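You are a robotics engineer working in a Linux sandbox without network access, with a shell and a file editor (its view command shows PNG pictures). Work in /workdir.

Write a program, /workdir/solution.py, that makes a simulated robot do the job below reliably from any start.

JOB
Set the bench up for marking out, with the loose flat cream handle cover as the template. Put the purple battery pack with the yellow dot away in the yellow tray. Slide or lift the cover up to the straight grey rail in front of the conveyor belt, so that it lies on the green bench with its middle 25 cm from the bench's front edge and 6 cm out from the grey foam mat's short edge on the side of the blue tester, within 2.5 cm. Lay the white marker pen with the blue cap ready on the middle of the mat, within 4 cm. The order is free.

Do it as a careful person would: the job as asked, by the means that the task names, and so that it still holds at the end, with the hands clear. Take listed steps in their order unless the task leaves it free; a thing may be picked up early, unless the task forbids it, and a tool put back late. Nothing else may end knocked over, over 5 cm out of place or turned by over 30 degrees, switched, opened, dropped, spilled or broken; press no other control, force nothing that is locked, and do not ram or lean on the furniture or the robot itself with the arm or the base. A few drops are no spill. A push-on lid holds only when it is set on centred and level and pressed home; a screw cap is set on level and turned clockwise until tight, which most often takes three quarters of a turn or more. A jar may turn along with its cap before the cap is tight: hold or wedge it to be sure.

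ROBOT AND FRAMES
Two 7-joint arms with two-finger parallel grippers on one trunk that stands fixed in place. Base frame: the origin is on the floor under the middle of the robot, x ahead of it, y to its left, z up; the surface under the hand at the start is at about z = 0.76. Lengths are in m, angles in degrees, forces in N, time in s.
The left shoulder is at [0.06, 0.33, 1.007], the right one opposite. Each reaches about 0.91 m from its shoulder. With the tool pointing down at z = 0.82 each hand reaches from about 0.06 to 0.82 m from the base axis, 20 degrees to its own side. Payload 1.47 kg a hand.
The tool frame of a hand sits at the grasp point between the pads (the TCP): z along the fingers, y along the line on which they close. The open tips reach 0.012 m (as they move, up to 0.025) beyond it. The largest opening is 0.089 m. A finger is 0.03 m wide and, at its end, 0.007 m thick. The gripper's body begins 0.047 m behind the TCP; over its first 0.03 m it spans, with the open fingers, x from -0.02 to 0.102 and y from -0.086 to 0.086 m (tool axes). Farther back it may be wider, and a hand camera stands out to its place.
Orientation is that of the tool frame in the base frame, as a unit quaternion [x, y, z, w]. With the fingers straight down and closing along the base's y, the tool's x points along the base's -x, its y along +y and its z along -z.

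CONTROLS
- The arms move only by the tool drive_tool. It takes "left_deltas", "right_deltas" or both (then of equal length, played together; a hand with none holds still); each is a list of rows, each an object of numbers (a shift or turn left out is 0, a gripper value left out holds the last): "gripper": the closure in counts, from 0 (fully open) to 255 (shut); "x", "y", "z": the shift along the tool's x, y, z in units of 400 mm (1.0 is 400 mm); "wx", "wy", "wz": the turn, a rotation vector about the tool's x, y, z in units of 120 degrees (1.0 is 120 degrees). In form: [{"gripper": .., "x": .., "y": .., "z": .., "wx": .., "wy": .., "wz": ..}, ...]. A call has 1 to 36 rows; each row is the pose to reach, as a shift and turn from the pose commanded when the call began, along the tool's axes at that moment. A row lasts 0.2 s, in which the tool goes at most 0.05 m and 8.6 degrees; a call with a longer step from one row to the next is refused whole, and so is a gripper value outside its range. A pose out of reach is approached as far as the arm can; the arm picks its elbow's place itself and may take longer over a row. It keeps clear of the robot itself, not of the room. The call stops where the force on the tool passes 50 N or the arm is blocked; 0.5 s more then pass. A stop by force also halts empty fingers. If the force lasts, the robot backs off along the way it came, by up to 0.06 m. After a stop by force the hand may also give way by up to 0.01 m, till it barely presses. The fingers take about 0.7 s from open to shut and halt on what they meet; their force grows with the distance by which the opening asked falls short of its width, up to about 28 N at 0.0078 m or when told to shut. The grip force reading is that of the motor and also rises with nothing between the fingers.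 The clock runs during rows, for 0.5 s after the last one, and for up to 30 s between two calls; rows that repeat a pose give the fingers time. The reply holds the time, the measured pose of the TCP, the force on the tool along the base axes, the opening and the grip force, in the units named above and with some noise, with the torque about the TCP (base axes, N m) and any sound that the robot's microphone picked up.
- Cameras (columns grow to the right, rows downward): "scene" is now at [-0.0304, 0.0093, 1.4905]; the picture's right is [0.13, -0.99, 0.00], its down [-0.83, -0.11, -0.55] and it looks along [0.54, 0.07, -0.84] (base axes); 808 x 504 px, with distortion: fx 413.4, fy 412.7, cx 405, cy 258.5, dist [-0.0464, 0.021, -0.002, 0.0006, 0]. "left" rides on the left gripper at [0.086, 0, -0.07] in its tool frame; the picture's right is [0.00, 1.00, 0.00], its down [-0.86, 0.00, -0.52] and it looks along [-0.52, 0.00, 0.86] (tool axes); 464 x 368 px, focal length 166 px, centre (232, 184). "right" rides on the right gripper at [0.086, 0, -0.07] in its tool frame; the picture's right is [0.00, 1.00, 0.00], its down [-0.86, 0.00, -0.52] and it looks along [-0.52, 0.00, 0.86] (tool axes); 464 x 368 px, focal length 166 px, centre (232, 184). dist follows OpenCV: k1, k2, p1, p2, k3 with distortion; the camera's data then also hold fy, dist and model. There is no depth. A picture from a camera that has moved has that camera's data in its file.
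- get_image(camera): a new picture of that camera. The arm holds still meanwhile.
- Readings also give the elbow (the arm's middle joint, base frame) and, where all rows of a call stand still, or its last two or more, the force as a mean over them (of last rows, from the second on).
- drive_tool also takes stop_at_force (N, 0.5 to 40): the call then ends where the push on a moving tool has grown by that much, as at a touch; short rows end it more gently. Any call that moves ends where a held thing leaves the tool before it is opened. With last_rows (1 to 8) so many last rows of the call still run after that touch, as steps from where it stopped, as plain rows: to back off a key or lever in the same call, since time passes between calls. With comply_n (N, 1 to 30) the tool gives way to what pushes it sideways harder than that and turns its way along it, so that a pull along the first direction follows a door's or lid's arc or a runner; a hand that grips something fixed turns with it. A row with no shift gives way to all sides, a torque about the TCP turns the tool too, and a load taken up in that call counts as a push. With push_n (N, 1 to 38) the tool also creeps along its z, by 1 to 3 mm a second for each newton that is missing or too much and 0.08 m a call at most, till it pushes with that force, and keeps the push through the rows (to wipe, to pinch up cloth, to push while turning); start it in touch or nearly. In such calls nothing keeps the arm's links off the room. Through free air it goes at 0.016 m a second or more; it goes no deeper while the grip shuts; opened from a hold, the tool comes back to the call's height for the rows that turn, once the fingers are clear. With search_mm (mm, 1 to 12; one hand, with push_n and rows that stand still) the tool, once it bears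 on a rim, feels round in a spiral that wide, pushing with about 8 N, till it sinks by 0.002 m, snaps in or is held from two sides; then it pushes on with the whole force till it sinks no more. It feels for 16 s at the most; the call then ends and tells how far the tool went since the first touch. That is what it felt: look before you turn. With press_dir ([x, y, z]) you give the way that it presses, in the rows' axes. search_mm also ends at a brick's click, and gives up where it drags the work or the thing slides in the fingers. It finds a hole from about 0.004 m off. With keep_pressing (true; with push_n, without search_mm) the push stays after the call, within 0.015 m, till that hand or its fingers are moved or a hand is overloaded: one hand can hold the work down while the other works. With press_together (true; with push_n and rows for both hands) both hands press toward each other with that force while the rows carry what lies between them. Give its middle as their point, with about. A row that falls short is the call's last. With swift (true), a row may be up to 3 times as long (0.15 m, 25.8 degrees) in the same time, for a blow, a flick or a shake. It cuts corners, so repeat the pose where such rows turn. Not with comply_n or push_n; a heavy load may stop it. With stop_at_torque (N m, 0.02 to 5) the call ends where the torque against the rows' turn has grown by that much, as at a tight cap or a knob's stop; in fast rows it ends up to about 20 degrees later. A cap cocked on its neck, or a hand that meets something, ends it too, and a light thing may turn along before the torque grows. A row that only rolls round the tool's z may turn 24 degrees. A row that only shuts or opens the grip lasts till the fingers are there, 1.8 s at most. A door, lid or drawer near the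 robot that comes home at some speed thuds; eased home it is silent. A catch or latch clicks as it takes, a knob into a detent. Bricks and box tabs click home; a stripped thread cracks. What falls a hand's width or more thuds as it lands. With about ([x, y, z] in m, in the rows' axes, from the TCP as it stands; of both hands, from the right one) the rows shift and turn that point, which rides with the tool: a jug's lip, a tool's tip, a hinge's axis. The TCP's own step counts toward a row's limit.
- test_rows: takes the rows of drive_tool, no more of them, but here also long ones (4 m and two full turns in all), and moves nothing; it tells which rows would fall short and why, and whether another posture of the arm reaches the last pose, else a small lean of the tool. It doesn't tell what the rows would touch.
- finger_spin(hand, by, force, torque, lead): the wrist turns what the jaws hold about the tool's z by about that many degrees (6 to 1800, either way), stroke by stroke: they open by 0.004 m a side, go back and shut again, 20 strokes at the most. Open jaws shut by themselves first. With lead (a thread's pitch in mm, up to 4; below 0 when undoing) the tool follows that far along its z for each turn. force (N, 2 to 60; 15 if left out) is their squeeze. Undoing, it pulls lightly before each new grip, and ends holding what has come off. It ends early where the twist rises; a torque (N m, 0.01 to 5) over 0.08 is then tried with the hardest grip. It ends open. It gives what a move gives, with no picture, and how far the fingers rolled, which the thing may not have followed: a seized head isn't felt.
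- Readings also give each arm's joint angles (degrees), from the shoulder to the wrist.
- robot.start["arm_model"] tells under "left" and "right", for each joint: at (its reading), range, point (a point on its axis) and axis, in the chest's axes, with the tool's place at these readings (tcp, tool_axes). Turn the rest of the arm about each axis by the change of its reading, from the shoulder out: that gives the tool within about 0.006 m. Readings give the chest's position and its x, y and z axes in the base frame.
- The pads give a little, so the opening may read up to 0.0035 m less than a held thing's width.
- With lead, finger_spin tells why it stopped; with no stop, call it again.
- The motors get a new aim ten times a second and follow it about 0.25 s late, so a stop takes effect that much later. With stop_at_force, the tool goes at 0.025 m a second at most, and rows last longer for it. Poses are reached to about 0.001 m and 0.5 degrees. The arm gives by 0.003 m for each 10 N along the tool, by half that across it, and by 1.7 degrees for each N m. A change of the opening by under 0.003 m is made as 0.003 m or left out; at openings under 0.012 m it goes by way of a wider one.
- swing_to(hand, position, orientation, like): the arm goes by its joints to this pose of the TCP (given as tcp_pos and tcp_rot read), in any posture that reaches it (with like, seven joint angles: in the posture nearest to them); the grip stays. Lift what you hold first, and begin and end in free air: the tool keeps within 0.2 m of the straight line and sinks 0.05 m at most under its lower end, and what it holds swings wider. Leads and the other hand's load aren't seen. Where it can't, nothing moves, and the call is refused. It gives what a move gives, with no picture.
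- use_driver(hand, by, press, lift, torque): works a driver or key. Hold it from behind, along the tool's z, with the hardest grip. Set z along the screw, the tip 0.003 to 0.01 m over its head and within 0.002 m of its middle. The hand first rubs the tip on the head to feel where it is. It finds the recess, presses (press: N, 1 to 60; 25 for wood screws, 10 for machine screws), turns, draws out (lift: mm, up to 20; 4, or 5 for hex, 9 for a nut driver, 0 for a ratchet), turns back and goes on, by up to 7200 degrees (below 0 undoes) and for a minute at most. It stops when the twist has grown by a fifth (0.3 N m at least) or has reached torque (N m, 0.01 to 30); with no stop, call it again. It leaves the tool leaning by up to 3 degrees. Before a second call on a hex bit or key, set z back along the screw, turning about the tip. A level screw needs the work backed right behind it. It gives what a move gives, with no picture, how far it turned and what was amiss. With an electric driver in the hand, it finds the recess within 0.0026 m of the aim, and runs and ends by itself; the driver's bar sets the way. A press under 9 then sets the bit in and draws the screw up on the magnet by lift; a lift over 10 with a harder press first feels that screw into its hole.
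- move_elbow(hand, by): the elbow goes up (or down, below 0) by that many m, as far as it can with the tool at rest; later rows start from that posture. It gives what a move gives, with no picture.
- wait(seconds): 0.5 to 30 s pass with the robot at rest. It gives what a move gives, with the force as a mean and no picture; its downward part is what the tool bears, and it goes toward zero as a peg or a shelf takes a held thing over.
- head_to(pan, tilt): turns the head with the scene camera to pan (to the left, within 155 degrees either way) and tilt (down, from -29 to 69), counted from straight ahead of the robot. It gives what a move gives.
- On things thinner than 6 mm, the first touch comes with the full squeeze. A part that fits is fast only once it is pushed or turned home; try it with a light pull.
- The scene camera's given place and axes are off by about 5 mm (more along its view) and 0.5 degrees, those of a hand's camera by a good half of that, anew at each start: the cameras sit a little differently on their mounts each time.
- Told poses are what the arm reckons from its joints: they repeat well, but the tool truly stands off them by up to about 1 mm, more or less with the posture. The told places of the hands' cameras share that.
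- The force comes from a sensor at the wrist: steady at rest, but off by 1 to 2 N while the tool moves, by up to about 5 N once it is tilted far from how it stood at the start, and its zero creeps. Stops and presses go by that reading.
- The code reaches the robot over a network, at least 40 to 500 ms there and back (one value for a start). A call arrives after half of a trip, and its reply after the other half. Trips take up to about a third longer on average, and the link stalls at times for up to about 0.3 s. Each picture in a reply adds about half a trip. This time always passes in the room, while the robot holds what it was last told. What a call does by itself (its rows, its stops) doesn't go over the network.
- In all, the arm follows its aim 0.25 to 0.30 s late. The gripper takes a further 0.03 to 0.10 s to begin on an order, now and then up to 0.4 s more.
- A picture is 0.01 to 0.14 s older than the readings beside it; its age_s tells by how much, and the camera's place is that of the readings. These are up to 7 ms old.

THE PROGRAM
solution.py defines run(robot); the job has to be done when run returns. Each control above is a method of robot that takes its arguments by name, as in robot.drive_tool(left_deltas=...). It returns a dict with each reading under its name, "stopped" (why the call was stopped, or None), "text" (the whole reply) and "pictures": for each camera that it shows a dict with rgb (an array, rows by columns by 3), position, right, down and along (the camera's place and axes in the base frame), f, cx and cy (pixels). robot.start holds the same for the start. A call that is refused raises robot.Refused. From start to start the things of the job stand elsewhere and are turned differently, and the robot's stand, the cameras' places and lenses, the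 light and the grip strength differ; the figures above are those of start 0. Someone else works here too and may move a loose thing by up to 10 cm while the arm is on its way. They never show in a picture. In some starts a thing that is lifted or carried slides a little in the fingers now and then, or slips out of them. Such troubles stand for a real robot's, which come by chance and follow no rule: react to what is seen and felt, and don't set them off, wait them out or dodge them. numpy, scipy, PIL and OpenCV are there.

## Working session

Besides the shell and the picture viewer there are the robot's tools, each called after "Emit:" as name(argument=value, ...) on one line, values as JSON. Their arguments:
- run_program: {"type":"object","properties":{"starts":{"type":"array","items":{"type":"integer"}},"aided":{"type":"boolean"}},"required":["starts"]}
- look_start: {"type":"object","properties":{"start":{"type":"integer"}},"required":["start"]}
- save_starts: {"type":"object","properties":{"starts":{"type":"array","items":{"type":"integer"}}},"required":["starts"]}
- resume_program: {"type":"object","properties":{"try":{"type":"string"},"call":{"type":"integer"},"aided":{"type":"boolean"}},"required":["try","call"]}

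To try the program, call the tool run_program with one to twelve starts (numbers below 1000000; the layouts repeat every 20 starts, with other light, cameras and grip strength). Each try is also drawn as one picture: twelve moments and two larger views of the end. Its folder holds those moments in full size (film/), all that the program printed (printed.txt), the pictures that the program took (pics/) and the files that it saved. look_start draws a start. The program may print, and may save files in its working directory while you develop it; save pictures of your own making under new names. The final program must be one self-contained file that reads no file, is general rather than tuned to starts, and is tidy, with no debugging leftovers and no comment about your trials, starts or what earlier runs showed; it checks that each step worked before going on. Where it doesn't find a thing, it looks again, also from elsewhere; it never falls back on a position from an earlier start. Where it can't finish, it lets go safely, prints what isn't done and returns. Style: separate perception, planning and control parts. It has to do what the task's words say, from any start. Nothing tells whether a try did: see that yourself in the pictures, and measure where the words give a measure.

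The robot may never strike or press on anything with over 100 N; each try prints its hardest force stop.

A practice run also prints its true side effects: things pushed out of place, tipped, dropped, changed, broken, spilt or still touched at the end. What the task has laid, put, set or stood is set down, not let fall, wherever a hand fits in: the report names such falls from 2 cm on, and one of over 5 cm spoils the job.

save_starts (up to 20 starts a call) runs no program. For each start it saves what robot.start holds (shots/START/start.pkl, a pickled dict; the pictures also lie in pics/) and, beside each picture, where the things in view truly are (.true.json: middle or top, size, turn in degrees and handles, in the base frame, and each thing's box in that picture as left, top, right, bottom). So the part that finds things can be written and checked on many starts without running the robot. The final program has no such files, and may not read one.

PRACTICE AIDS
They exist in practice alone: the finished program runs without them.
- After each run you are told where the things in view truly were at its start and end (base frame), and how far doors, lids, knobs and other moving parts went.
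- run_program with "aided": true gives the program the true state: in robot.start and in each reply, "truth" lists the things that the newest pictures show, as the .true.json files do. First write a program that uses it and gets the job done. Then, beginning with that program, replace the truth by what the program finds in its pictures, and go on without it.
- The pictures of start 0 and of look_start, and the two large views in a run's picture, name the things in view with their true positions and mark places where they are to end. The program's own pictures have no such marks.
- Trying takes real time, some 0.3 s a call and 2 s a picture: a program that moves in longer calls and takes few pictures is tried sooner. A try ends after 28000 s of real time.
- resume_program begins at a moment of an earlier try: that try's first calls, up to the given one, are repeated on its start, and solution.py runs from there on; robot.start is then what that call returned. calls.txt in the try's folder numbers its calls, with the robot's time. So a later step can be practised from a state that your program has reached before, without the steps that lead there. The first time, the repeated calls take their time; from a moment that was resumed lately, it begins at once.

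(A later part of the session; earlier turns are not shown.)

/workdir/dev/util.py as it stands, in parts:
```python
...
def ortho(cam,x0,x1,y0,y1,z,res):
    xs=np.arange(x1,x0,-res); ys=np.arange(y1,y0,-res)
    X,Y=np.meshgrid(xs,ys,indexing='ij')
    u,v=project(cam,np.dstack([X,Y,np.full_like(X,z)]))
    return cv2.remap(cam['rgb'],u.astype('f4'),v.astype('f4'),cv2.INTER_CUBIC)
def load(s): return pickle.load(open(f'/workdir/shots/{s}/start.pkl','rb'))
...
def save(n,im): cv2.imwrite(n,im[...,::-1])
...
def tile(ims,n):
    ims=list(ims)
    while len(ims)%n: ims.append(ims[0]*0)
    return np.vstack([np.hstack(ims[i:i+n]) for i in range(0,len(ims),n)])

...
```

Emit:
run_program(starts=[60,61,63,66,68,69,71,72,75,76,78,79])

```text
start 60: the program ran to its end; ended at 175 s after 104 calls; force stops 0; side effects: none; picture: runs/015_start60/film.png
truly, at the start (base frame, m): yellow dotted pack middle [0.418, 0.097, 0.774], turned -16.0 degrees; returns tray top [0.487, -0.242, 0.762], turned -176.0 degrees; handle cover middle [0.47, 0.325, 0.771], turned -90.0 degrees; rail right of the mat top [0.645, -0.035, 0.76], turned -90.0 degrees; marker pen middle [0.601, 0.13, 0.774], turned 152.0 degrees; foam mat top [0.52, 0.19, 0.765], turned -90.0 degrees; backing paper middle [0.523, -0.058, 0.761], its own corners [[0.507, -0.069, 0.76], [0.523, -0.077, 0.76], [0.537, -0.048, 0.768], [0.522, -0.039, 0.763]], 100% lying open; backing paper middle [0.554, -0.072, 0.761], its own corners [[0.54, -0.068, 0.76], [0.549, -0.086, 0.76], [0.566, -0.077, 0.767], [0.559, -0.058, 0.76]], 100% lying open; backing paper middle [0.554, -0.038, 0.761], its own corners [[0.556, -0.023, 0.76], [0.538, -0.036, 0.76], [0.552, -0.052, 0.767], [0.569, -0.04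, 0.76]], 100% lying open; returns tray middle [0.487, -0.242, 0.775], turned -176.0 degrees; red dotted pack middle [0.442, -0.269, 0.773], turned -93.0 degrees; right flap of the carton of battery packs middle [0.522, 0.464, 0.922], turned to 170.1 degrees (shut 0.0, open 170.0); tester power switch middle [0.573, -0.343, 0.807], turned to -0.0 degrees (shut 0.0, open 24.0); battery pack middle [0.495, 0.429, 0.769], turned -117.0 degrees; battery pack middle [0.542, 0.438, 0.793], turned 170.0 degrees; battery pack middle [0.498, 0.476, 0.788], turned -90.0 degrees
truly, at the end (base frame, m): yellow dotted pack middle [0.536, -0.227, 0.773], turned 95.0 degrees; returns tray top [0.487, -0.242, 0.762], turned -176.0 degrees; handle cover middle [0.65, -0.069, 0.766], turned -179.0 degrees; rail right of the mat top [0.645, -0.035, 0.76], turned -90.0 degrees; marker pen middle [0.521, 0.195, 0.774], turned 151.0 degrees; foam mat top [0.52, 0.19, 0.765], turned -90.0 degrees; near flap of the carton of battery packs middle [0.333, 0.632, 0.963], turned to 92.0 degrees (shut 0.0, open 120.0); right flap of the carton of battery packs middle [0.522, 0.464, 0.922], turned to 170.1 degrees (shut 0.0, open 170.0); battery pack middle [0.506, 0.554, 0.885], turned -78.0 degrees; battery pack middle [0.54, 0.591, 0.886], turned 123.0 degrees; battery pack middle [0.458, 0.594, 0.855], turned 60.0 degrees; battery pack middle [0.401, 0.652, 0.874], turned 31.0 degrees; battery pack middle [0.371, 0.602, 0.851], turned 87.0 degrees; battery pack middle [0.57, 0.558, 0.874], turned -67.0 degrees; battery pack middle [0.435, 0.584, 0.837], turned 38.0 degrees; battery pack middle [0.596, 0.59, 0.894], turned -2.0 degrees
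truly, parts that move: right flap of the carton of battery packs turns from 0 (shut) to 170 (open) degrees: 170.1 at the start, 170.1 to 170.1 on the way, 170.1 at the end; tester power switch turns from 0 (shut) to 24 (open) degrees: -0 at the start, -0 to -0 on the way, -0 at the end; test button slides from 0 (shut) to 4 (open) mm: -0 at the start, -0 to -0 on the way, -0 at the end; near flap of the carton of battery packs turns from 0 (shut) to 120 (open) degrees: 92 at the start, 92 to 92 on the way, 92 at the end; charger power switch turns from 0 (shut) to 24 (open) degrees: -0 at the start, -0 to -0 on the way, -0 at the end; gauge vane turns from 0 (shut) to 360 (open) degrees: 0 at the start, 0 to 0 on the way, 0 at the end
Done: the pack is in the tray, the cover at the rail and the pen on the mat.

start 61: the program ran to its end; ended at 365 s after 206 calls; force stops 0; side effects: none; picture: runs/015_start61/film.png
truly, at the start (base frame, m): yellow dotted pack middle [0.368, 0.218, 0.774], turned 162.0 degrees; returns tray top [0.481, -0.209, 0.762], turned -144.0 degrees; handle cover middle [0.434, 0.317, 0.771], turned -90.0 degrees; rail right of the mat top [0.595, 0.015, 0.76], turned -90.0 degrees; marker pen middle [0.516, 0.161, 0.774], turned 53.0 degrees; foam mat top [0.47, 0.24, 0.765], turned -90.0 degrees; near flap of the carton of battery packs middle [0.283, 0.682, 0.963], turned to 92.0 degrees (shut 0.0, open 120.0); battery pack middle [0.351, 0.702, 0.874], turned 31.0 degrees; battery pack middle [0.321, 0.652, 0.851], turned 87.0 degrees; battery pack middle [0.352, 0.706, 0.856], turned 155.0 degrees; battery pack middle [0.399, 0.745, 0.865], turned -34.0 degrees; battery pack middle [0.408, 0.644, 0.855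], turned 60.0 degrees; battery pack middle [0.424, 0.702, 0.867], turned -178.0 degrees; battery pack middle [0.385, 0.634, 0.837], turned 38.0 degrees; battery pack middle [0.367, 0.713, 0.819], turned -43.0 degrees; battery pack middle [0.456, 0.604, 0.885], turned -78.0 degrees
truly, at the end (base frame, m): yellow dotted pack middle [0.512, -0.174, 0.773], turned 126.0 degrees; returns tray top [0.481, -0.209, 0.762], turned -144.0 degrees; handle cover middle [0.604, -0.022, 0.766], turned -180.0 degrees; rail right of the mat top [0.595, 0.015, 0.76], turned -90.0 degrees; marker pen middle [0.471, 0.246, 0.774], turned 52.0 degrees; foam mat top [0.47, 0.24, 0.765], turned -90.0 degrees; right flap of the carton of battery packs middle [0.472, 0.514, 0.922], turned to 170.1 degrees (shut 0.0, open 170.0); battery pack middle [0.456, 0.604, 0.885], turned -78.0 degrees; near flap of the carton of battery packs middle [0.283, 0.682, 0.963], turned to 92.0 degrees (shut 0.0, open 120.0); battery pack middle [0.49, 0.641, 0.886], turned 123.0 degrees; battery pack middle [0.52, 0.608, 0.874], turned -67.0 degrees; battery pack middle [0.546, 0.64, 0.894], turned -2.0 degrees; battery pack middle [0.408, 0.644, 0.855], turned 60.0 degrees; gauge vane middle [0.475, -0.7, 0.894], turned to 0.0 degrees (shut 0.0, open 360.0); battery pack middle [0.385, 0.634, 0.837], turned 38.0 degrees; battery pack middle [0.458, 0.668, 0.854], turned 74.0 degrees
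truly, parts that move: near flap of the carton of battery packs turns from 0 (shut) to 120 (open) degrees: 92 at the start, 92 to 92 on the way, 92 at the end; right flap of the carton of battery packs turns from 0 (shut) to 170 (open) degrees: 170.1 at the start, 170.1 to 170.1 on the way, 170.1 at the end; gauge vane turns from 0 (shut) to 360 (open) degrees: 0 at the start, 0 to 0 on the way, 0 at the end; tester power switch turns from 0 (shut) to 24 (open) degrees: -0 at the start, -0 to -0 on the way, -0 at the end; test button slides from 0 (shut) to 4 (open) mm: -0 at the start, -0 to -0 on the way, -0 at the end; charger power switch turns from 0 (shut) to 24 (open) degrees: -0 at the start, -0 to -0 on the way, -0 at the end
handle cover: the left arm was stopped: stopped in row 8 (left hand): the held thing left the tool; the commanded pose is now the measured one
marker pen: a finger landed on something
marker pen: a finger landed on something
marker pen: a finger landed on something
marker pen: a finger landed on something
marker pen: a finger landed on something
marker pen: a finger landed on something
marker pen: a finger landed on something
marker pen: a finger landed on something
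Done: the pack is in the tray, the cover at the rail and the pen on the mat.

start 63: the program ran to its end; ended at 138 s after 84 calls; force stops 0; side effects: none; picture: runs/015_start63/film.png
truly, at the start (base frame, m): yellow dotted pack middle [0.525, 0.152, 0.774], turned -15.0 degrees; returns tray top [0.459, -0.217, 0.762], turned 173.0 degrees; handle cover middle [0.344, 0.118, 0.771], turned -90.0 degrees; rail right of the mat top [0.545, -0.035, 0.76], turned -90.0 degrees; marker pen middle [0.481, 0.33, 0.774], turned -91.0 degrees; foam mat top [0.42, 0.19, 0.765], turned -90.0 degrees; right flap of the carton of battery packs middle [0.422, 0.464, 0.922], turned to 170.1 degrees (shut 0.0, open 170.0); battery pack middle [0.442, 0.438, 0.793], turned 170.0 degrees; battery pack middle [0.509, 0.466, 0.787], turned -108.0 degrees; battery pack middle [0.395, 0.429, 0.769], turned -117.0 degrees; backing paper middle [0.423, -0.058, 0.761], its own corners [[0.407, -0.069, 0.76], [0.423, -0.077, 0.76], [0.437, -0.048, 0.768], [0.422, -0.039, 0.763]], 100% lying open; hand fan middle [0.601, 0.405, 0.784], turned 142.0 degrees; backing paper middle [0.454, -0.072, 0.761], its own corners [[0.44, -0.068, 0.76], [0.449, -0.087, 0.76], [0.466, -0.077, 0.767], [0.459, -0.059, 0.76]], 100% lying open; backing paper middle [0.454, -0.038, 0.761], its own corners [[0.456, -0.023, 0.76], [0.438, -0.036, 0.76], [0.452, -0.052, 0.767], [0.469, -0.041, 0.76]], 100% lying open; battery pack middle [0.398, 0.476, 0.788], turned -90.0 degrees; battery pack middle [0.43, 0.468, 0.769], turned 82.0 degrees
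truly, at the end (base frame, m): yellow dotted pack middle [0.507, -0.211, 0.773], turned 84.0 degrees; returns tray top [0.459, -0.217, 0.762], turned 173.0 degrees; handle cover middle [0.549, -0.06, 0.766], turned 0.0 degrees; rail right of the mat top [0.545, -0.035, 0.76], turned -90.0 degrees; marker pen middle [0.422, 0.196, 0.774], turned -89.0 degrees; foam mat top [0.42, 0.19, 0.765], turned -90.0 degrees; right flap of the carton of battery packs middle [0.422, 0.464, 0.922], turned to 170.1 degrees (shut 0.0, open 170.0); battery pack middle [0.406, 0.554, 0.885], turned -78.0 degrees; battery pack middle [0.44, 0.591, 0.886], turned 123.0 degrees; battery pack middle [0.496, 0.589, 0.894], turned -2.0 degrees; battery pack middle [0.47, 0.558, 0.874], turned -67.0 degrees; far flap of the carton of battery packs middle [0.607, 0.624, 0.962], turned to 81.0 degrees (shut 0.0, open 120.0); near flap of the carton of battery packs middle [0.233, 0.631, 0.963], turned to 92.0 degrees (shut 0.0, open 120.0); battery pack middle [0.54, 0.57, 0.875], turned 53.0 degrees; battery pack middle [0.457, 0.633, 0.868], turned 145.0 degrees; battery pack middle [0.358, 0.593, 0.855], turned 60.0 degrees
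truly, parts that move: right flap of the carton of battery packs turns from 0 (shut) to 170 (open) degrees: 170.1 at the start, 170.1 to 170.1 on the way, 170.1 at the end; tester power switch turns from 0 (shut) to 24 (open) degrees: -0 at the start, -0 to -0 on the way, -0 at the end; far flap of the carton of battery packs turns from 0 (shut) to 120 (open) degrees: 81 at the start, 81 to 81 on the way, 81 at the end; near flap of the carton of battery packs turns from 0 (shut) to 120 (open) degrees: 92 at the start, 92 to 92 on the way, 92 at the end; charger power switch turns from 0 (shut) to 24 (open) degrees: -0 at the start, -0 to -0 on the way, -0 at the end; test button slides from 0 (shut) to 4 (open) mm: -0 at the start, -0 to -0 on the way, -0 at the end; gauge vane turns from 0 (shut) to 360 (open) degrees: 0 at the start, 0 to 0 on the way, 0 at the end; fan button slides from 0 (shut) to 1 (open) mm: -0 at the start, -0 to -0 on the way, -0 at the end
Done: the pack is in the tray, the cover at the rail and the pen on the mat.

start 66: the program ran to its end; ended at 128 s after 83 calls; force stops 0; side effects: none; picture: runs/015_start66/film.png
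truly, at the start (base frame, m): yellow dotted pack middle [0.461, 0.026, 0.774], turned -85.0 degrees; returns tray top [0.437, -0.266, 0.762], turned 24.0 degrees; handle cover middle [0.484, 0.22, 0.771], turned -90.0 degrees; rail right of the mat top [0.595, -0.035, 0.76], turned -90.0 degrees; marker pen middle [0.378, 0.086, 0.774], turned 85.0 degrees; foam mat top [0.47, 0.19, 0.765], turned -90.0 degrees; tester power switch middle [0.523, -0.343, 0.807], turned to -0.0 degrees (shut 0.0, open 24.0); red dotted pack middle [0.471, -0.226, 0.773], turned 107.0 degrees; test button middle [0.526, -0.425, 0.809], slid to -0.0 (shut 0.0, open 0.004); right flap of the carton of battery packs middle [0.472, 0.464, 0.922], turned to 170.1 degrees (shut 0.0, open 170.0); returns tray middle [0.437, -0.266, 0.775], turned 24.0 degrees; plug of the yellow dotted pack middle [0.555, 0.047, 0.767], turned -68.0 degrees; battery pack middle [0.492, 0.438, 0.793], turned 170.0 degrees; backing paper middle [0.504, -0.073, 0.761], its own corners [[0.49, -0.068, 0.76], [0.499, -0.087, 0.76], [0.516, -0.077, 0.767], [0.509, -0.059, 0.76]], 100% lying open; battery pack middle [0.445, 0.429, 0.769], turned -117.0 degrees; battery plug middle [0.463, 0.457, 0.797], turned 142.0 degrees
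truly, at the end (base frame, m): yellow dotted pack middle [0.406, -0.293, 0.773], turned -66.0 degrees; returns tray top [0.437, -0.266, 0.762], turned 24.0 degrees; handle cover middle [0.599, -0.068, 0.766], turned -180.0 degrees; rail right of the mat top [0.595, -0.035, 0.76], turned -90.0 degrees; marker pen middle [0.477, 0.193, 0.774], turned 85.0 degrees; foam mat top [0.47, 0.19, 0.765], turned -90.0 degrees; right flap of the carton of battery packs middle [0.472, 0.464, 0.922], turned to 170.1 degrees (shut 0.0, open 170.0); battery pack middle [0.456, 0.554, 0.885], turned -78.0 degrees; near flap of the carton of battery packs middle [0.283, 0.631, 0.963], turned to 92.0 degrees (shut 0.0, open 120.0); battery pack middle [0.49, 0.591, 0.886], turned 123.0 degrees; battery pack middle [0.52, 0.558, 0.874], turned -67.0 degrees; battery pack middle [0.546, 0.589, 0.894], turned -2.0 degrees; battery pack middle [0.408, 0.593, 0.855], turned 60.0 degrees; battery pack middle [0.458, 0.618, 0.854], turned 74.0 degrees; battery pack middle [0.424, 0.652, 0.867], turned -178.0 degrees; battery pack middle [0.386, 0.584, 0.837], turned 38.0 degrees
truly, parts that move: tester power switch turns from 0 (shut) to 24 (open) degrees: -0 at the start, -0 to -0 on the way, -0 at the end; test button slides from 0 (shut) to 4 (open) mm: -0 at the start, -0 to -0 on the way, -0 at the end; right flap of the carton of battery packs turns from 0 (shut) to 170 (open) degrees: 170.1 at the start, 170.1 to 170.1 on the way, 170.1 at the end; charger power switch turns from 0 (shut) to 24 (open) degrees: -0 at the start, -0 to -0 on the way, -0 at the end; near flap of the carton of battery packs turns from 0 (shut) to 120 (open) degrees: 92 at the start, 92 to 92 on the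 way, 92 at the end; gauge vane turns from 0 (shut) to 360 (open) degrees: 0 at the start, 0 to 0 on the way, 0 at the end; fan button slides from 0 (shut) to 1 (open) mm: -0 at the start, -0 to -0 on the way, -0 at the end
Done: the pack is in the tray, the cover at the rail and the pen on the mat.

start 68: the program ran to its end; ended at 164 s after 92 calls; force stops 0; side effects: none; picture: runs/015_start68/film.png
truly, at the start (base frame, m): yellow dotted pack middle [0.516, 0.033, 0.774], turned 97.0 degrees; returns tray top [0.47, -0.22, 0.762], turned -6.0 degrees; handle cover middle [0.36, 0.177, 0.771], turned -90.0 degrees; rail right of the mat top [0.545, -0.035, 0.76], turned -90.0 degrees; marker pen middle [0.483, 0.281, 0.774], turned -88.0 degrees; foam mat top [0.42, 0.19, 0.765], turned -90.0 degrees; backing paper middle [0.454, -0.072, 0.761], its own corners [[0.44, -0.068, 0.76], [0.449, -0.086, 0.76], [0.466, -0.077, 0.767], [0.459, -0.058, 0.76]], 100% lying open; red dotted pack middle [0.519, -0.202, 0.773], turned 77.0 degrees; returns tray middle [0.47, -0.22, 0.775], turned -6.0 degrees; backing paper middle [0.423, -0.058, 0.761], its own corners [[0.407, -0.069, 0.76], [0.423, -0.077, 0.76], [0.437, -0.048, 0.768], [0.422, -0.039, 0.763]], 100% lying open; backing paper middle [0.454, -0.038, 0.761], its own corners [[0.456, -0.023, 0.76], [0.438, -0.036, 0.76], [0.452, -0.052, 0.767], [0.469, -0.04, 0.76]], 100% lying open; tester power switch middle [0.473, -0.343, 0.807], turned to -0.0 degrees (shut 0.0, open 24.0); right flap of the carton of battery packs middle [0.422, 0.464, 0.922], turned to 170.1 degrees (shut 0.0, open 170.0); test button middle [0.476, -0.425, 0.809], slid to -0.0 (shut 0.0, open 0.004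); battery pack middle [0.442, 0.438, 0.793], turned 170.0 degrees; battery pack middle [0.395, 0.429, 0.769], turned -117.0 degrees
truly, at the end (base frame, m): yellow dotted pack middle [0.42, -0.225, 0.773], turned -97.0 degrees; returns tray top [0.47, -0.22, 0.762], turned -6.0 degrees; handle cover middle [0.552, -0.071, 0.766], turned 0.0 degrees; rail right of the mat top [0.545, -0.035, 0.76], turned -90.0 degrees; marker pen middle [0.421, 0.194, 0.774], turned -87.0 degrees; foam mat top [0.42, 0.19, 0.765], turned -90.0 degrees; right flap of the carton of battery packs middle [0.422, 0.464, 0.922], turned to 170.1 degrees (shut 0.0, open 170.0); battery pack middle [0.406, 0.554, 0.885], turned -78.0 degrees; battery pack middle [0.44, 0.591, 0.886], turned 123.0 degrees; battery pack middle [0.496, 0.59, 0.894], turned -2.0 degrees; battery pack middle [0.47, 0.558, 0.874], turned -67.0 degrees; far flap of the carton of battery packs middle [0.607, 0.624, 0.962], turned to 81.0 degrees (shut 0.0, open 120.0); near flap of the carton of battery packs middle [0.233, 0.632, 0.963], turned to 92.0 degrees (shut 0.0, open 120.0); battery pack middle [0.54, 0.57, 0.875], turned 53.0 degrees; battery pack middle [0.457, 0.633, 0.868], turned 145.0 degrees; battery pack middle [0.358, 0.594, 0.855], turned 60.0 degrees
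truly, parts that move: tester power switch turns from 0 (shut) to 24 (open) degrees: -0 at the start, -0 to -0 on the way, -0 at the end; right flap of the carton of battery packs turns from 0 (shut) to 170 (open) degrees: 170.1 at the start, 170.1 to 170.1 on the way, 170.1 at the end; test button slides from 0 (shut) to 4 (open) mm: -0 at the start, -0 to -0 on the way, -0 at the end; far flap of the carton of battery packs turns from 0 (shut) to 120 (open) degrees: 81 at the start, 81 to 81 on the way, 81 at the end; near flap of the carton of battery packs turns from 0 (shut) to 120 (open) degrees: 92 at the start, 92 to 92 on the way, 92 at the end; charger power switch turns from 0 (shut) to 24 (open) degrees: -0 at the start, -0 to -0 on the way, -0 at the end; fan button slides from 0 (shut) to 1 (open) mm: -0 at the start, -0 to -0 on the way, -0 at the end
handle cover: the fingers did not close on it as planned
Done: the pack is in the tray, the cover at the rail and the pen on the mat.

start 69: the program ran to its end; ended at 163 s after 100 calls; force stops 0; side effects: none; picture: runs/015_start69/film.png
truly, at the start (base frame, m): yellow dotted pack middle [0.565, 0.035, 0.774], turned -20.0 degrees; returns tray top [0.522, -0.235, 0.762], turned 21.0 degrees; handle cover middle [0.447, 0.053, 0.771], turned -90.0 degrees; rail right of the mat top [0.595, -0.035, 0.76], turned -90.0 degrees; marker pen middle [0.415, 0.248, 0.774], turned -26.0 degrees; foam mat top [0.47, 0.19, 0.765], turned -90.0 degrees; right flap of the carton of battery packs middle [0.472, 0.464, 0.922], turned to 170.1 degrees (shut 0.0, open 170.0); backing paper middle [0.473, -0.058, 0.761], its own corners [[0.457, -0.069, 0.76], [0.473, -0.077,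 0.76], [0.487, -0.048, 0.768], [0.472, -0.039, 0.763]], 100% lying open; backing paper middle [0.504, -0.073, 0.761], its own corners [[0.49, -0.068, 0.76], [0.499, -0.087, 0.76], [0.516, -0.077, 0.767], [0.509, -0.059, 0.76]], 100% lying open; red dotted pack middle [0.558, -0.197, 0.773], turned 104.0 degrees; returns tray middle [0.522, -0.235, 0.775], turned 21.0 degrees; backing paper middle [0.504, -0.038, 0.761], its own corners [[0.506, -0.023, 0.76], [0.488, -0.036, 0.76], [0.502, -0.052, 0.767], [0.519, -0.041, 0.76]], 100% lying open; tester power switch middle [0.523, -0.343, 0.807], turned to -0.0 degrees (shut 0.0, open 24.0); battery pack middle [0.492, 0.438, 0.793], turned 170.0 degrees; battery pack middle [0.445, 0.429, 0.769], turned -117.0 degrees; battery pack middle [0.448, 0.476, 0.788], turned -90.0 degrees
truly, at the end (base frame, m): yellow dotted pack middle [0.482, -0.261, 0.773], turned -70.0 degrees; returns tray top [0.522, -0.235, 0.762], turned 21.0 degrees; handle cover middle [0.6, -0.067, 0.766], turned 1.0 degrees; rail right of the mat top [0.595, -0.035, 0.76], turned -90.0 degrees; marker pen middle [0.468, 0.194, 0.774], turned -25.0 degrees; foam mat top [0.47, 0.19, 0.765], turned -90.0 degrees; right flap of the carton of battery packs middle [0.472, 0.464, 0.922], turned to 170.1 degrees (shut 0.0, open 170.0); battery pack middle [0.456, 0.554, 0.885], turned -78.0 degrees; near flap of the carton of battery packs middle [0.283, 0.631, 0.963], turned to 92.0 degrees (shut 0.0, open 120.0); battery pack middle [0.49, 0.591, 0.886], turned 123.0 degrees; battery pack middle [0.52, 0.558, 0.874], turned -67.0 degrees; battery pack middle [0.546, 0.589, 0.894], turned -2.0 degrees; battery pack middle [0.408, 0.593, 0.855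], turned 60.0 degrees; battery pack middle [0.458, 0.618, 0.854], turned 74.0 degrees; battery pack middle [0.424, 0.652, 0.867], turned -178.0 degrees; battery pack middle [0.386, 0.584, 0.837], turned 38.0 degrees
truly, parts that move: right flap of the carton of battery packs turns from 0 (shut) to 170 (open) degrees: 170.1 at the start, 170.1 to 170.1 on the way, 170.1 at the end; tester power switch turns from 0 (shut) to 24 (open) degrees: -0 at the start, -0 to -0 on the way, -0 at the end; test button slides from 0 (shut) to 4 (open) mm: -0 at the start, -0 to -0 on the way, -0 at the end; near flap of the carton of battery packs turns from 0 (shut) to 120 (open) degrees: 92 at the start, 92 to 92 on the way, 92 at the end; charger power switch turns from 0 (shut) to 24 (open) degrees: -0 at the start, -0 to -0 on the way, -0 at the end; gauge vane turns from 0 (shut) to 360 (open) degrees: 0 at the start, 0 to 0 on the way, 0 at the end
marker pen: the left arm was stopped: stopped in row 3 (left hand): the held thing left the tool; the commanded pose is now the measured one
Done: the pack is in the tray, the cover at the rail and the pen on the mat.

start 71: the program ran to its end; ended at 159 s after 82 calls; force stops 0; side effects: none; picture: runs/015_start71/film.png
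truly, at the start (base frame, m): yellow dotted pack middle [0.365, 0.135, 0.774], turned 144.0 degrees; returns tray top [0.438, -0.25, 0.762], turned -104.0 degrees; handle cover middle [0.568, 0.101, 0.771], turned -90.0 degrees; rail right of the mat top [0.595, -0.035, 0.76], turned -90.0 degrees; marker pen middle [0.56, 0.22, 0.774], turned -90.0 degrees; foam mat top [0.47, 0.19, 0.765], turned -90.0 degrees; right flap of the carton of battery packs middle [0.472, 0.464, 0.922], turned to 170.1 degrees (shut 0.0, open 170.0); backing paper middle [0.473, -0.058, 0.761], its own corners [[0.457, -0.069, 0.76], [0.473, -0.077, 0.76], [0.487, -0.048, 0.768], [0.472, -0.039, 0.763]], 100% lying open; backing paper middle [0.504, -0.072, 0.761], its own corners [[0.49, -0.068, 0.76], [0.499, -0.086, 0.76], [0.516, -0.077, 0.767], [0.509, -0.058, 0.76]], 100% lying open; backing paper middle [0.504, -0.038, 0.761], its own corners [[0.506, -0.023, 0.76], [0.488, -0.036, 0.76], [0.502, -0.052, 0.767], [0.519, -0.04, 0.76]], 100% lying open; returns tray middle [0.438, -0.25, 0.775], turned -104.0 degrees; red dotted pack middle [0.449, -0.301, 0.773], turned -21.0 degrees; battery pack middle [0.492, 0.438, 0.793], turned 170.0 degrees; battery pack middle [0.445, 0.429, 0.769], turned -117.0 degrees; battery pack middle [0.456, 0.554, 0.885], turned -78.0 degrees; battery pack middle [0.448, 0.476, 0.788], turned -90.0 degrees
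truly, at the end (base frame, m): yellow dotted pack middle [0.441, -0.201, 0.773], turned 166.0 degrees; returns tray top [0.438, -0.25, 0.762], turned -104.0 degrees; handle cover middle [0.602, -0.074, 0.766], turned 180.0 degrees; rail right of the mat top [0.595, -0.035, 0.76], turned -90.0 degrees; marker pen middle [0.472, 0.189, 0.774], turned -88.0 degrees; foam mat top [0.47, 0.19, 0.765], turned -90.0 degrees; right flap of the carton of battery packs middle [0.472, 0.464, 0.922], turned to 170.1 degrees (shut 0.0, open 170.0); battery pack middle [0.456, 0.554, 0.885], turned -78.0 degrees; near flap of the carton of battery packs middle [0.283, 0.632, 0.963], turned to 92.0 degrees (shut 0.0, open 120.0); battery pack middle [0.49, 0.591, 0.886], turned 123.0 degrees; battery pack middle [0.52, 0.558, 0.874], turned -67.0 degrees; battery pack middle [0.546, 0.59, 0.894], turned -2.0 degrees; battery pack middle [0.408, 0.594, 0.855], turned 60.0 degrees; battery pack middle [0.458, 0.618, 0.854], turned 74.0 degrees; battery pack middle [0.424, 0.652, 0.867], turned -178.0 degrees; battery pack middle [0.385, 0.584, 0.837], turned 38.0 degrees
truly, parts that move: right flap of the carton of battery packs turns from 0 (shut) to 170 (open) degrees: 170.1 at the start, 170.1 to 170.1 on the way, 170.1 at the end; tester power switch turns from 0 (shut) to 24 (open) degrees: -0 at the start, -0 to -0 on the way, -0 at the end; near flap of the carton of battery packs turns from 0 (shut) to 120 (open) degrees: 92 at the start, 92 to 92 on the way, 92 at the end; test button slides from 0 (shut) to 4 (open) mm: -0 at the start, -0 to -0 on the way, -0 at the end; charger power switch turns from 0 (shut) to 24 (open) degrees: -0 at the start, -0 to -0 on the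 way, -0 at the end; fan button slides from 0 (shut) to 1 (open) mm: -0 at the start, -0 to -0 on the way, -0 at the end
Done: the pack is in the tray, the cover at the rail and the pen on the mat.

start 72: the program ran to its end; ended at 141 s after 83 calls; force stops 0; side effects: none; picture: runs/015_start72/film.png
truly, at the start (base frame, m): yellow dotted pack middle [0.549, 0.139, 0.774], turned -73.0 degrees; returns tray top [0.486, -0.163, 0.762], turned 77.0 degrees; handle cover middle [0.436, 0.248, 0.771], turned -90.0 degrees; rail right of the mat top [0.645, 0.015, 0.76], turned -90.0 degrees; marker pen middle [0.498, 0.36, 0.774], turned 13.0 degrees; foam mat top [0.52, 0.24, 0.765], turned -90.0 degrees; red dotted pack middle [0.474, -0.112, 0.773], turned 160.0 degrees; backing paper middle [0.523, -0.008, 0.761], its own corners [[0.507, -0.019, 0.76], [0.523, -0.027, 0.76], [0.537, 0.002, 0.768], [0.522, 0.011, 0.763]], 100% lying open; backing paper middle [0.554, -0.022, 0.761], its own corners [[0.54, -0.018, 0.76], [0.549, -0.036, 0.76], [0.566, -0.027, 0.767], [0.559, -0.008, 0.76]], 100% lying open; backing paper middle [0.554, 0.012, 0.761], its own corners [[0.556, 0.027, 0.76], [0.538, 0.014, 0.76], [0.552, -0.002, 0.767], [0.569, 0.01, 0.76]], 100% lying open; returns tray middle [0.486, -0.163, 0.775], turned 77.0 degrees; right flap of the carton of battery packs middle [0.522, 0.514, 0.922], turned to 170.1 degrees (shut 0.0, open 170.0); tester power switch middle [0.573, -0.293, 0.807], turned to -0.0 degrees (shut 0.0, open 24.0); battery pack middle [0.495, 0.479, 0.769], turned -117.0 degrees; battery pack middle [0.542, 0.488, 0.793], turned 170.0 degrees; battery pack middle [0.498, 0.526, 0.788], turned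 -90.0 degrees
truly, at the end (base frame, m): yellow dotted pack middle [0.488, -0.209, 0.773], turned -12.0 degrees; returns tray top [0.486, -0.163, 0.762], turned 77.0 degrees; handle cover middle [0.65, -0.018, 0.766], turned 180.0 degrees; rail right of the mat top [0.645, 0.015, 0.76], turned -90.0 degrees; marker pen middle [0.521, 0.244, 0.774], turned 13.0 degrees; foam mat top [0.52, 0.24, 0.765], turned -90.0 degrees; right flap of the carton of battery packs middle [0.522, 0.514, 0.922], turned to 170.1 degrees (shut 0.0, open 170.0); near flap of the carton of battery packs middle [0.333, 0.682, 0.963], turned to 92.0 degrees (shut 0.0, open 120.0); battery pack middle [0.506, 0.604, 0.885], turned -78.0 degrees; battery pack middle [0.54, 0.641, 0.886], turned 123.0 degrees; battery pack middle [0.458, 0.644, 0.855], turned 60.0 degrees; battery pack middle [0.57, 0.608, 0.874], turned -67.0 degrees; battery pack middle [0.371, 0.652, 0.851], turned 87.0 degrees; battery pack middle [0.435, 0.634, 0.837], turned 38.0 degrees; battery pack middle [0.596, 0.64, 0.894], turned -2.0 degrees; battery pack middle [0.401, 0.702, 0.874], turned 31.0 degrees
truly, parts that move: right flap of the carton of battery packs turns from 0 (shut) to 170 (open) degrees: 170.1 at the start, 170.1 to 170.1 on the way, 170.1 at the end; tester power switch turns from 0 (shut) to 24 (open) degrees: -0 at the start, -0 to -0 on the way, -0 at the end; test button slides from 0 (shut) to 4 (open) mm: -0 at the start, -0 to -0 on the way, -0 at the end; near flap of the carton of battery packs turns from 0 (shut) to 120 (open) degrees: 92 at the start, 92 to 92 on the way, 92 at the end; gauge vane turns from 0 (shut) to 360 (open) degrees: 0 at the start, 0 to 0 on the way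, 0 at the end; charger power switch turns from 0 (shut) to 24 (open) degrees: -0 at the start, -0 to -0 on the way, -0 at the end; fan button slides from 0 (shut) to 1 (open) mm: -0 at the start, -0 to -0 on the way, -0 at the end
Done: the pack is in the tray, the cover at the rail and the pen on the mat.

start 75: the program ran to its end; ended at 151 s after 83 calls; force stops 0; side effects: none; picture: runs/015_start75/film.png
truly, at the start (base frame, m): yellow dotted pack middle [0.366, 0.024, 0.774], turned -15.0 degrees; returns tray top [0.42, -0.212, 0.762], turned 72.0 degrees; handle cover middle [0.535, 0.099, 0.771], turned -90.0 degrees; rail right of the mat top [0.595, -0.035, 0.76], turned -90.0 degrees; marker pen middle [0.563, 0.251, 0.774], turned 175.0 degrees; foam mat top [0.47, 0.19, 0.765], turned -90.0 degrees; red dotted pack middle [0.412, -0.16, 0.773], turned 155.0 degrees; returns tray middle [0.42, -0.212, 0.775], turned 72.0 degrees; backing paper middle [0.473, -0.058, 0.761], its own corners [[0.457, -0.069, 0.76], [0.473, -0.077, 0.76], [0.487, -0.048, 0.768], [0.472, -0.039, 0.763]], 100% lying open; backing paper middle [0.504, -0.073, 0.761], its own corners [[0.49, -0.068, 0.76], [0.499, -0.087, 0.76], [0.516, -0.077, 0.767], [0.509, -0.059, 0.76]], 100% lying open; right flap of the carton of battery packs middle [0.472, 0.464, 0.922], turned to 170.1 degrees (shut 0.0, open 170.0); backing paper middle [0.504, -0.038, 0.761], its own corners [[0.506, -0.023, 0.76], [0.488, -0.036, 0.76], [0.502, -0.052, 0.767], [0.519, -0.041, 0.76]], 100% lying open; tester power switch middle [0.523, -0.343, 0.807], turned to -0.0 degrees (shut 0.0, open 24.0); battery pack middle [0.492, 0.438, 0.793], turned 170.0 degrees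; battery pack middle [0.445, 0.429, 0.769], turned -117.0 degrees; battery pack middle [0.448, 0.476, 0.788], turned -90.0 degrees
truly, at the end (base frame, m): yellow dotted pack middle [0.417, -0.26, 0.773], turned -18.0 degrees; returns tray top [0.42, -0.212, 0.762], turned 72.0 degrees; handle cover middle [0.601, -0.065, 0.766], turned 0.0 degrees; rail right of the mat top [0.595, -0.035, 0.76], turned -90.0 degrees; marker pen middle [0.468, 0.198, 0.774], turned 175.0 degrees; foam mat top [0.47, 0.19, 0.765], turned -90.0 degrees; right flap of the carton of battery packs middle [0.472, 0.464, 0.922], turned to 170.1 degrees (shut 0.0, open 170.0); battery pack middle [0.456, 0.554, 0.885], turned -78.0 degrees; near flap of the carton of battery packs middle [0.283, 0.631, 0.963], turned to 92.0 degrees (shut 0.0, open 120.0); battery pack middle [0.49, 0.591, 0.886], turned 123.0 degrees; battery pack middle [0.52, 0.558, 0.874], turned -67.0 degrees; battery pack middle [0.546, 0.589, 0.894], turned -2.0 degrees; battery pack middle [0.408, 0.593, 0.855], turned 60.0 degrees; battery pack middle [0.458, 0.618, 0.854], turned 74.0 degrees; battery pack middle [0.424, 0.652, 0.867], turned -178.0 degrees; battery pack middle [0.386, 0.584, 0.837], turned 38.0 degrees
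truly, parts that move: right flap of the carton of battery packs turns from 0 (shut) to 170 (open) degrees: 170.1 at the start, 170.1 to 170.1 on the way, 170.1 at the end; tester power switch turns from 0 (shut) to 24 (open) degrees: -0 at the start, -0 to -0 on the way, -0 at the end; test button slides from 0 (shut) to 4 (open) mm: -0 at the start, -0 to -0 on the way, -0 at the end; near flap of the carton of battery packs turns from 0 (shut) to 120 (open) degrees: 92 at the start, 92 to 92 on the way, 92 at the end; charger power switch turns from 0 (shut) to 24 (open) degrees: -0 at the start, -0 to -0 on the way, -0 at the end; gauge vane turns from 0 (shut) to 360 (open) degrees: 0 at the start, 0 to 0 on the way, 0 at the end
Done: the pack is in the tray, the cover at the rail and the pen on the mat.

start 76: the program ran to its end; ended at 133 s after 82 calls; force stops 0; side effects: none; picture: runs/015_start76/film.png
truly, at the start (base frame, m): yellow dotted pack middle [0.361, 0.138, 0.774], turned 35.0 degrees; returns tray top [0.468, -0.258, 0.762], turned -111.0 degrees; handle cover middle [0.508, 0.08, 0.771], turned -90.0 degrees; rail right of the mat top [0.595, -0.035, 0.76], turned -90.0 degrees; marker pen middle [0.444, 0.307, 0.774], turned -64.0 degrees; foam mat top [0.47, 0.19, 0.765], turned -90.0 degrees; right flap of the carton of battery packs middle [0.472, 0.464, 0.922], turned to 170.1 degrees (shut 0.0, open 170.0); battery pack middle [0.492, 0.438, 0.793], turned 170.0 degrees; battery pack middle [0.456, 0.554, 0.885], turned -78.0 degrees; battery pack middle [0.445, 0.429, 0.769], turned -117.0 degrees; backing paper middle [0.473, -0.058, 0.761], its own corners [[0.457, -0.069, 0.76], [0.473, -0.077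, 0.76], [0.487, -0.048, 0.768], [0.472, -0.039, 0.763]], 100% lying open; backing paper middle [0.504, -0.073, 0.761], its own corners [[0.49, -0.068, 0.76], [0.499, -0.087, 0.76], [0.516, -0.077, 0.767], [0.509, -0.059, 0.76]], 100% lying open; battery pack middle [0.448, 0.476, 0.788], turned -90.0 degrees; backing paper middle [0.504, -0.038, 0.761], its own corners [[0.506, -0.023, 0.76], [0.488, -0.036, 0.76], [0.502, -0.052, 0.767], [0.519, -0.041, 0.76]], 100% lying open; battery pack middle [0.52, 0.558, 0.874], turned -67.0 degrees; battery pack middle [0.48, 0.468, 0.769], turned 82.0 degrees
truly, at the end (base frame, m): yellow dotted pack middle [0.475, -0.211, 0.773], turned 160.0 degrees; returns tray top [0.468, -0.258, 0.762], turned -111.0 degrees; handle cover middle [0.6, -0.065, 0.766], turned 0.0 degrees; rail right of the mat top [0.595, -0.035, 0.76], turned -90.0 degrees; marker pen middle [0.473, 0.19, 0.774], turned -64.0 degrees; foam mat top [0.47, 0.19, 0.765], turned -90.0 degrees; right flap of the carton of battery packs middle [0.472, 0.464, 0.922], turned to 170.1 degrees (shut 0.0, open 170.0); battery pack middle [0.456, 0.554, 0.885], turned -78.0 degrees; near flap of the carton of battery packs middle [0.283, 0.631, 0.963], turned to 92.0 degrees (shut 0.0, open 120.0); battery pack middle [0.49, 0.591, 0.886], turned 123.0 degrees; battery pack middle [0.52, 0.558, 0.874], turned -67.0 degrees; battery pack middle [0.546, 0.589, 0.894], turned -2.0 degrees; battery pack middle [0.408, 0.593, 0.855], turned 60.0 degrees; battery pack middle [0.458, 0.618, 0.854], turned 74.0 degrees; battery pack middle [0.424, 0.652, 0.867], turned -178.0 degrees; battery pack middle [0.386, 0.584, 0.837], turned 38.0 degrees
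truly, parts that move: right flap of the carton of battery packs turns from 0 (shut) to 170 (open) degrees: 170.1 at the start, 170.1 to 170.1 on the way, 170.1 at the end; tester power switch turns from 0 (shut) to 24 (open) degrees: -0 at the start, -0 to -0 on the way, -0 at the end; near flap of the carton of battery packs turns from 0 (shut) to 120 (open) degrees: 92 at the start, 92 to 92 on the way, 92 at the end; test button slides from 0 (shut) to 4 (open) mm: -0 at the start, -0 to -0 on the way, -0 at the end; charger power switch turns from 0 (shut) to 24 (open) degrees: -0 at the start, -0 to -0 on the way, -0 at the end; gauge vane turns from 0 (shut) to 360 (open) degrees: 0 at the start, 0 to 0 on the way, 0 at the end
Done: the pack is in the tray, the cover at the rail and the pen on the mat.

start 78: the program ran to its end; ended at 159 s after 82 calls; force stops 0; side effects: none; picture: runs/015_start78/film.png
truly, at the start (base frame, m): yellow dotted pack middle [0.538, 0.051, 0.774], turned 97.0 degrees; returns tray top [0.434, -0.275, 0.762], turned 76.0 degrees; handle cover middle [0.47, 0.266, 0.771], turned -90.0 degrees; rail right of the mat top [0.595, -0.035, 0.76], turned -90.0 degrees; marker pen middle [0.565, 0.172, 0.774], turned -27.0 degrees; foam mat top [0.47, 0.19, 0.765], turned -90.0 degrees; red dotted pack middle [0.423, -0.224, 0.773], turned 159.0 degrees; backing paper middle [0.473, -0.058, 0.761], its own corners [[0.457, -0.069, 0.76], [0.473, -0.077, 0.76], [0.487, -0.048, 0.768], [0.472, -0.039, 0.763]], 100% lying open; backing paper middle [0.504, -0.073, 0.761], its own corners [[0.49, -0.068, 0.76], [0.499, -0.087, 0.76], [0.516, -0.077, 0.767], [0.509, -0.059, 0.76]], 100% lying open;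 backing paper middle [0.504, -0.038, 0.761], its own corners [[0.506, -0.023, 0.76], [0.488, -0.036, 0.76], [0.502, -0.052, 0.767], [0.519, -0.041, 0.76]], 100% lying open; returns tray middle [0.434, -0.275, 0.775], turned 76.0 degrees; right flap of the carton of battery packs middle [0.472, 0.464, 0.922], turned to 170.1 degrees (shut 0.0, open 170.0); tester power switch middle [0.523, -0.343, 0.807], turned to -0.0 degrees (shut 0.0, open 24.0); battery pack middle [0.492, 0.438, 0.793], turned 170.0 degrees; test button middle [0.526, -0.425, 0.809], slid to -0.0 (shut 0.0, open 0.004); battery pack middle [0.445, 0.429, 0.769], turned -117.0 degrees
truly, at the end (base frame, m): yellow dotted pack middle [0.434, -0.329, 0.773], turned -13.0 degrees; returns tray top [0.434, -0.275, 0.762], turned 76.0 degrees; handle cover middle [0.602, -0.07, 0.766], turned -179.0 degrees; rail right of the mat top [0.595, -0.035, 0.76], turned -90.0 degrees; marker pen middle [0.462, 0.194, 0.774], turned -25.0 degrees; foam mat top [0.47, 0.19, 0.765], turned -90.0 degrees; right flap of the carton of battery packs middle [0.472, 0.464, 0.922], turned to 170.1 degrees (shut 0.0, open 170.0); battery pack middle [0.456, 0.554, 0.885], turned -78.0 degrees; near flap of the carton of battery packs middle [0.283, 0.631, 0.963], turned to 92.0 degrees (shut 0.0, open 120.0); battery pack middle [0.49, 0.591, 0.886], turned 123.0 degrees; battery pack middle [0.52, 0.558, 0.874], turned -67.0 degrees; battery pack middle [0.546, 0.589, 0.894], turned -2.0 degrees; battery pack middle [0.408, 0.593, 0.855], turned 60.0 degrees; battery pack middle [0.458, 0.618, 0.854], turned 74.0 degrees; battery pack middle [0.424, 0.652, 0.867], turned -178.0 degrees; battery pack middle [0.386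, 0.584, 0.837], turned 38.0 degrees
truly, parts that move: right flap of the carton of battery packs turns from 0 (shut) to 170 (open) degrees: 170.1 at the start, 170.1 to 170.1 on the way, 170.1 at the end; tester power switch turns from 0 (shut) to 24 (open) degrees: -0 at the start, -0 to -0 on the way, -0 at the end; test button slides from 0 (shut) to 4 (open) mm: -0 at the start, -0 to -0 on the way, -0 at the end; near flap of the carton of battery packs turns from 0 (shut) to 120 (open) degrees: 92 at the start, 92 to 92 on the way, 92 at the end; charger power switch turns from 0 (shut) to 24 (open) degrees: -0 at the start, -0 to -0 on the way, -0 at the end; gauge vane turns from 0 (shut) to 360 (open) degrees: 0 at the start, 0 to 0 on the way, 0 at the end
Done: the pack is in the tray, the cover at the rail and the pen on the mat.

start 79: the program ran to its end; ended at 138 s after 82 calls; force stops 0; side effects: none; picture: runs/015_start79/film.png
truly, at the start (base frame, m): yellow dotted pack middle [0.366, 0.027, 0.774], turned -171.0 degrees; returns tray top [0.438, -0.32, 0.762], turned -159.0 degrees; handle cover middle [0.522, 0.019, 0.771], turned -90.0 degrees; rail right of the mat top [0.595, -0.085, 0.76], turned -90.0 degrees; marker pen middle [0.437, 0.282, 0.774], turned -1.0 degrees; foam mat top [0.47, 0.14, 0.765], turned -90.0 degrees; right flap of the carton of battery packs middle [0.472, 0.414, 0.922], turned to 170.1 degrees (shut 0.0, open 170.0); hand fan middle [0.651, 0.355, 0.784], turned 142.0 degrees; battery plug middle [0.515, 0.372, 0.776], turned 170.0 degrees; hand fan middle [0.783, 0.149, 0.787], turned 3.0 degrees; battery pack middle [0.492, 0.388, 0.793], turned 170.0 degrees; circuit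 board middle [0.685, 0.351, 0.763], turned 21.0 degrees; fan impeller middle [0.688, 0.4, 0.802], turned to 0.0 degrees (shut 0.0, open 360.0); battery pack middle [0.559, 0.416, 0.787], turned -108.0 degrees; circuit board middle [0.783, 0.158, 0.782], turned 3.0 degrees; battery plug middle [0.463, 0.407, 0.797], turned 142.0 degrees
truly, at the end (base frame, m): yellow dotted pack middle [0.48, -0.292, 0.773], turned 111.0 degrees; returns tray top [0.438, -0.32, 0.762], turned -159.0 degrees; handle cover middle [0.6, -0.115, 0.766], turned 0.0 degrees; rail right of the mat top [0.595, -0.085, 0.76], turned -90.0 degrees; marker pen middle [0.463, 0.147, 0.774], turned 0.0 degrees; foam mat top [0.47, 0.14, 0.765], turned -90.0 degrees; right flap of the carton of battery packs middle [0.472, 0.414, 0.922], turned to 170.1 degrees (shut 0.0, open 170.0); near flap of the carton of battery packs middle [0.283, 0.581, 0.963], turned to 92.0 degrees (shut 0.0, open 120.0); battery pack middle [0.456, 0.504, 0.885], turned -78.0 degrees; battery pack middle [0.49, 0.541, 0.886], turned 123.0 degrees; battery pack middle [0.546, 0.539, 0.894], turned -2.0 degrees; battery pack middle [0.52, 0.508, 0.874], turned -67.0 degrees; battery pack middle [0.408, 0.543, 0.855], turned 60.0 degrees; battery pack middle [0.424, 0.602, 0.867], turned -178.0 degrees; battery pack middle [0.351, 0.602, 0.874], turned 31.0 degrees; battery pack middle [0.458, 0.568, 0.854], turned 74.0 degrees
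truly, parts that move: right flap of the carton of battery packs turns from 0 (shut) to 170 (open) degrees: 170.1 at the start, 170.1 to 170.1 on the way, 170.1 at the end; fan impeller turns from 0 (shut) to 360 (open) degrees: 0 at the start, 0 to 0 on the way, 0 at the end; near flap of the carton of battery packs turns from 0 (shut) to 120 (open) degrees: 92 at the start, 92 to 92 on the way, 92 at the end; tester power switch turns from 0 (shut) to 24 (open) degrees: -0 at the start, -0 to -0 on the way, -0 at the end; test button slides from 0 (shut) to 4 (open) mm: -0 at the start, -0 to -0 on the way, -0 at the end; charger power switch turns from 0 (shut) to 24 (open) degrees: -0 at the start, -0 to -0 on the way, -0 at the end
Done: the pack is in the tray, the cover at the rail and the pen on the mat.
```

```bash
cd /workdir; ls runs/015_start61/pics/*.png | xargs -n1 basename | tr '\n' ' '; cat > dev/ends2.py <<'EOF'
import sys,glob,json,cv2,numpy as np
sys.path.insert(0,'/workdir/dev')
from util import ortho,tile,save
ims=[]
for d in sorted(glob.glob('/workdir/runs/'+sys.argv[1]+'*'),key=lambda d:int(d.split('start')[-1])):
    f=sorted(glob.glob(d+'/pics/*scene.png'))[-1]
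    j=json.load(open(f[:-4]+'.json'))
    j['rgb']=cv2.imread(f)[...,::-1]
    im=ortho(j,0.30,0.72,-0.45,0.42,0.77,0.0017); cv2.putText(im,d.split('start')[-1],(5,240),0,0.7,(255,255,255),2); ims.append(im)
save('/workdir/dev/o.png',tile(ims,3))
EOF
cat $(ls runs/015_start61/pics/*scene.json | tail -1) | cut -c1-600; python3 dev/ends2.py 015; python3 - <<'EOF'
import cv2,glob,numpy as np
fs=sorted(glob.glob('/workdir/runs/015_start61/pics/*.png'))
print(len(fs))
sel=[f for f in fs if 'left' in f or 'right' in f][8:17]
ims=[]
for f in sel:
    im=cv2.imread(f); cv2.putText(im,f.split('/')[-1],(5,360),0,0.6,(0,0,255),2); ims.append(im)
cv2.imwrite('/workdir/dev/o2.png',np.vstack([np.hstack(ims[i:i+3]) for i in range(0,9,3)]))
EOF
```

```text
000_left.png 000_right.png 000_scene.png 008_scene.png 010_right.png 013_right.png 015_scene.png 017_right.png 020_right.png 022_scene.png 028_right.png 036_right.png 048_right.png 054_right.png 063_left.png 070_left.png 077_left.png 081_scene.png 086_left.png 090_scene.png 096_left.png 100_scene.png 105_left.png 108_scene.png 112_left.png 116_scene.png 120_left.png 124_scene.png 127_left.png 131_scene.png 135_left.png 138_left.png 144_left.png 145_left.png 152_left.png 153_left.png 160_left.png 161_left.png 167_left.png 168_left.png 175_left.png 177_left.png 184_left.png 185_left.png 191_left.png 192_left.png 199_left.png 202_scene.png 206_left.png 213_left.png 221_left.png 223_left.png 229_left.png 237_left.png 240_scene.png {"position": [-0.025, 0.0055, 1.4965], "right": [0.0707, -0.9975, 0.0], "down": [-0.787, -0.0558, -0.6144], "along": [0.6129, 0.0434, -0.789], "f": 324.3, "cx": 405.0, "cy": 258.5, "fy": 323.8, "dist": [-0.0464, 0.021, -0.002, 0.0006, 0], "model": "radial", "age_s": 0.039}
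55
```

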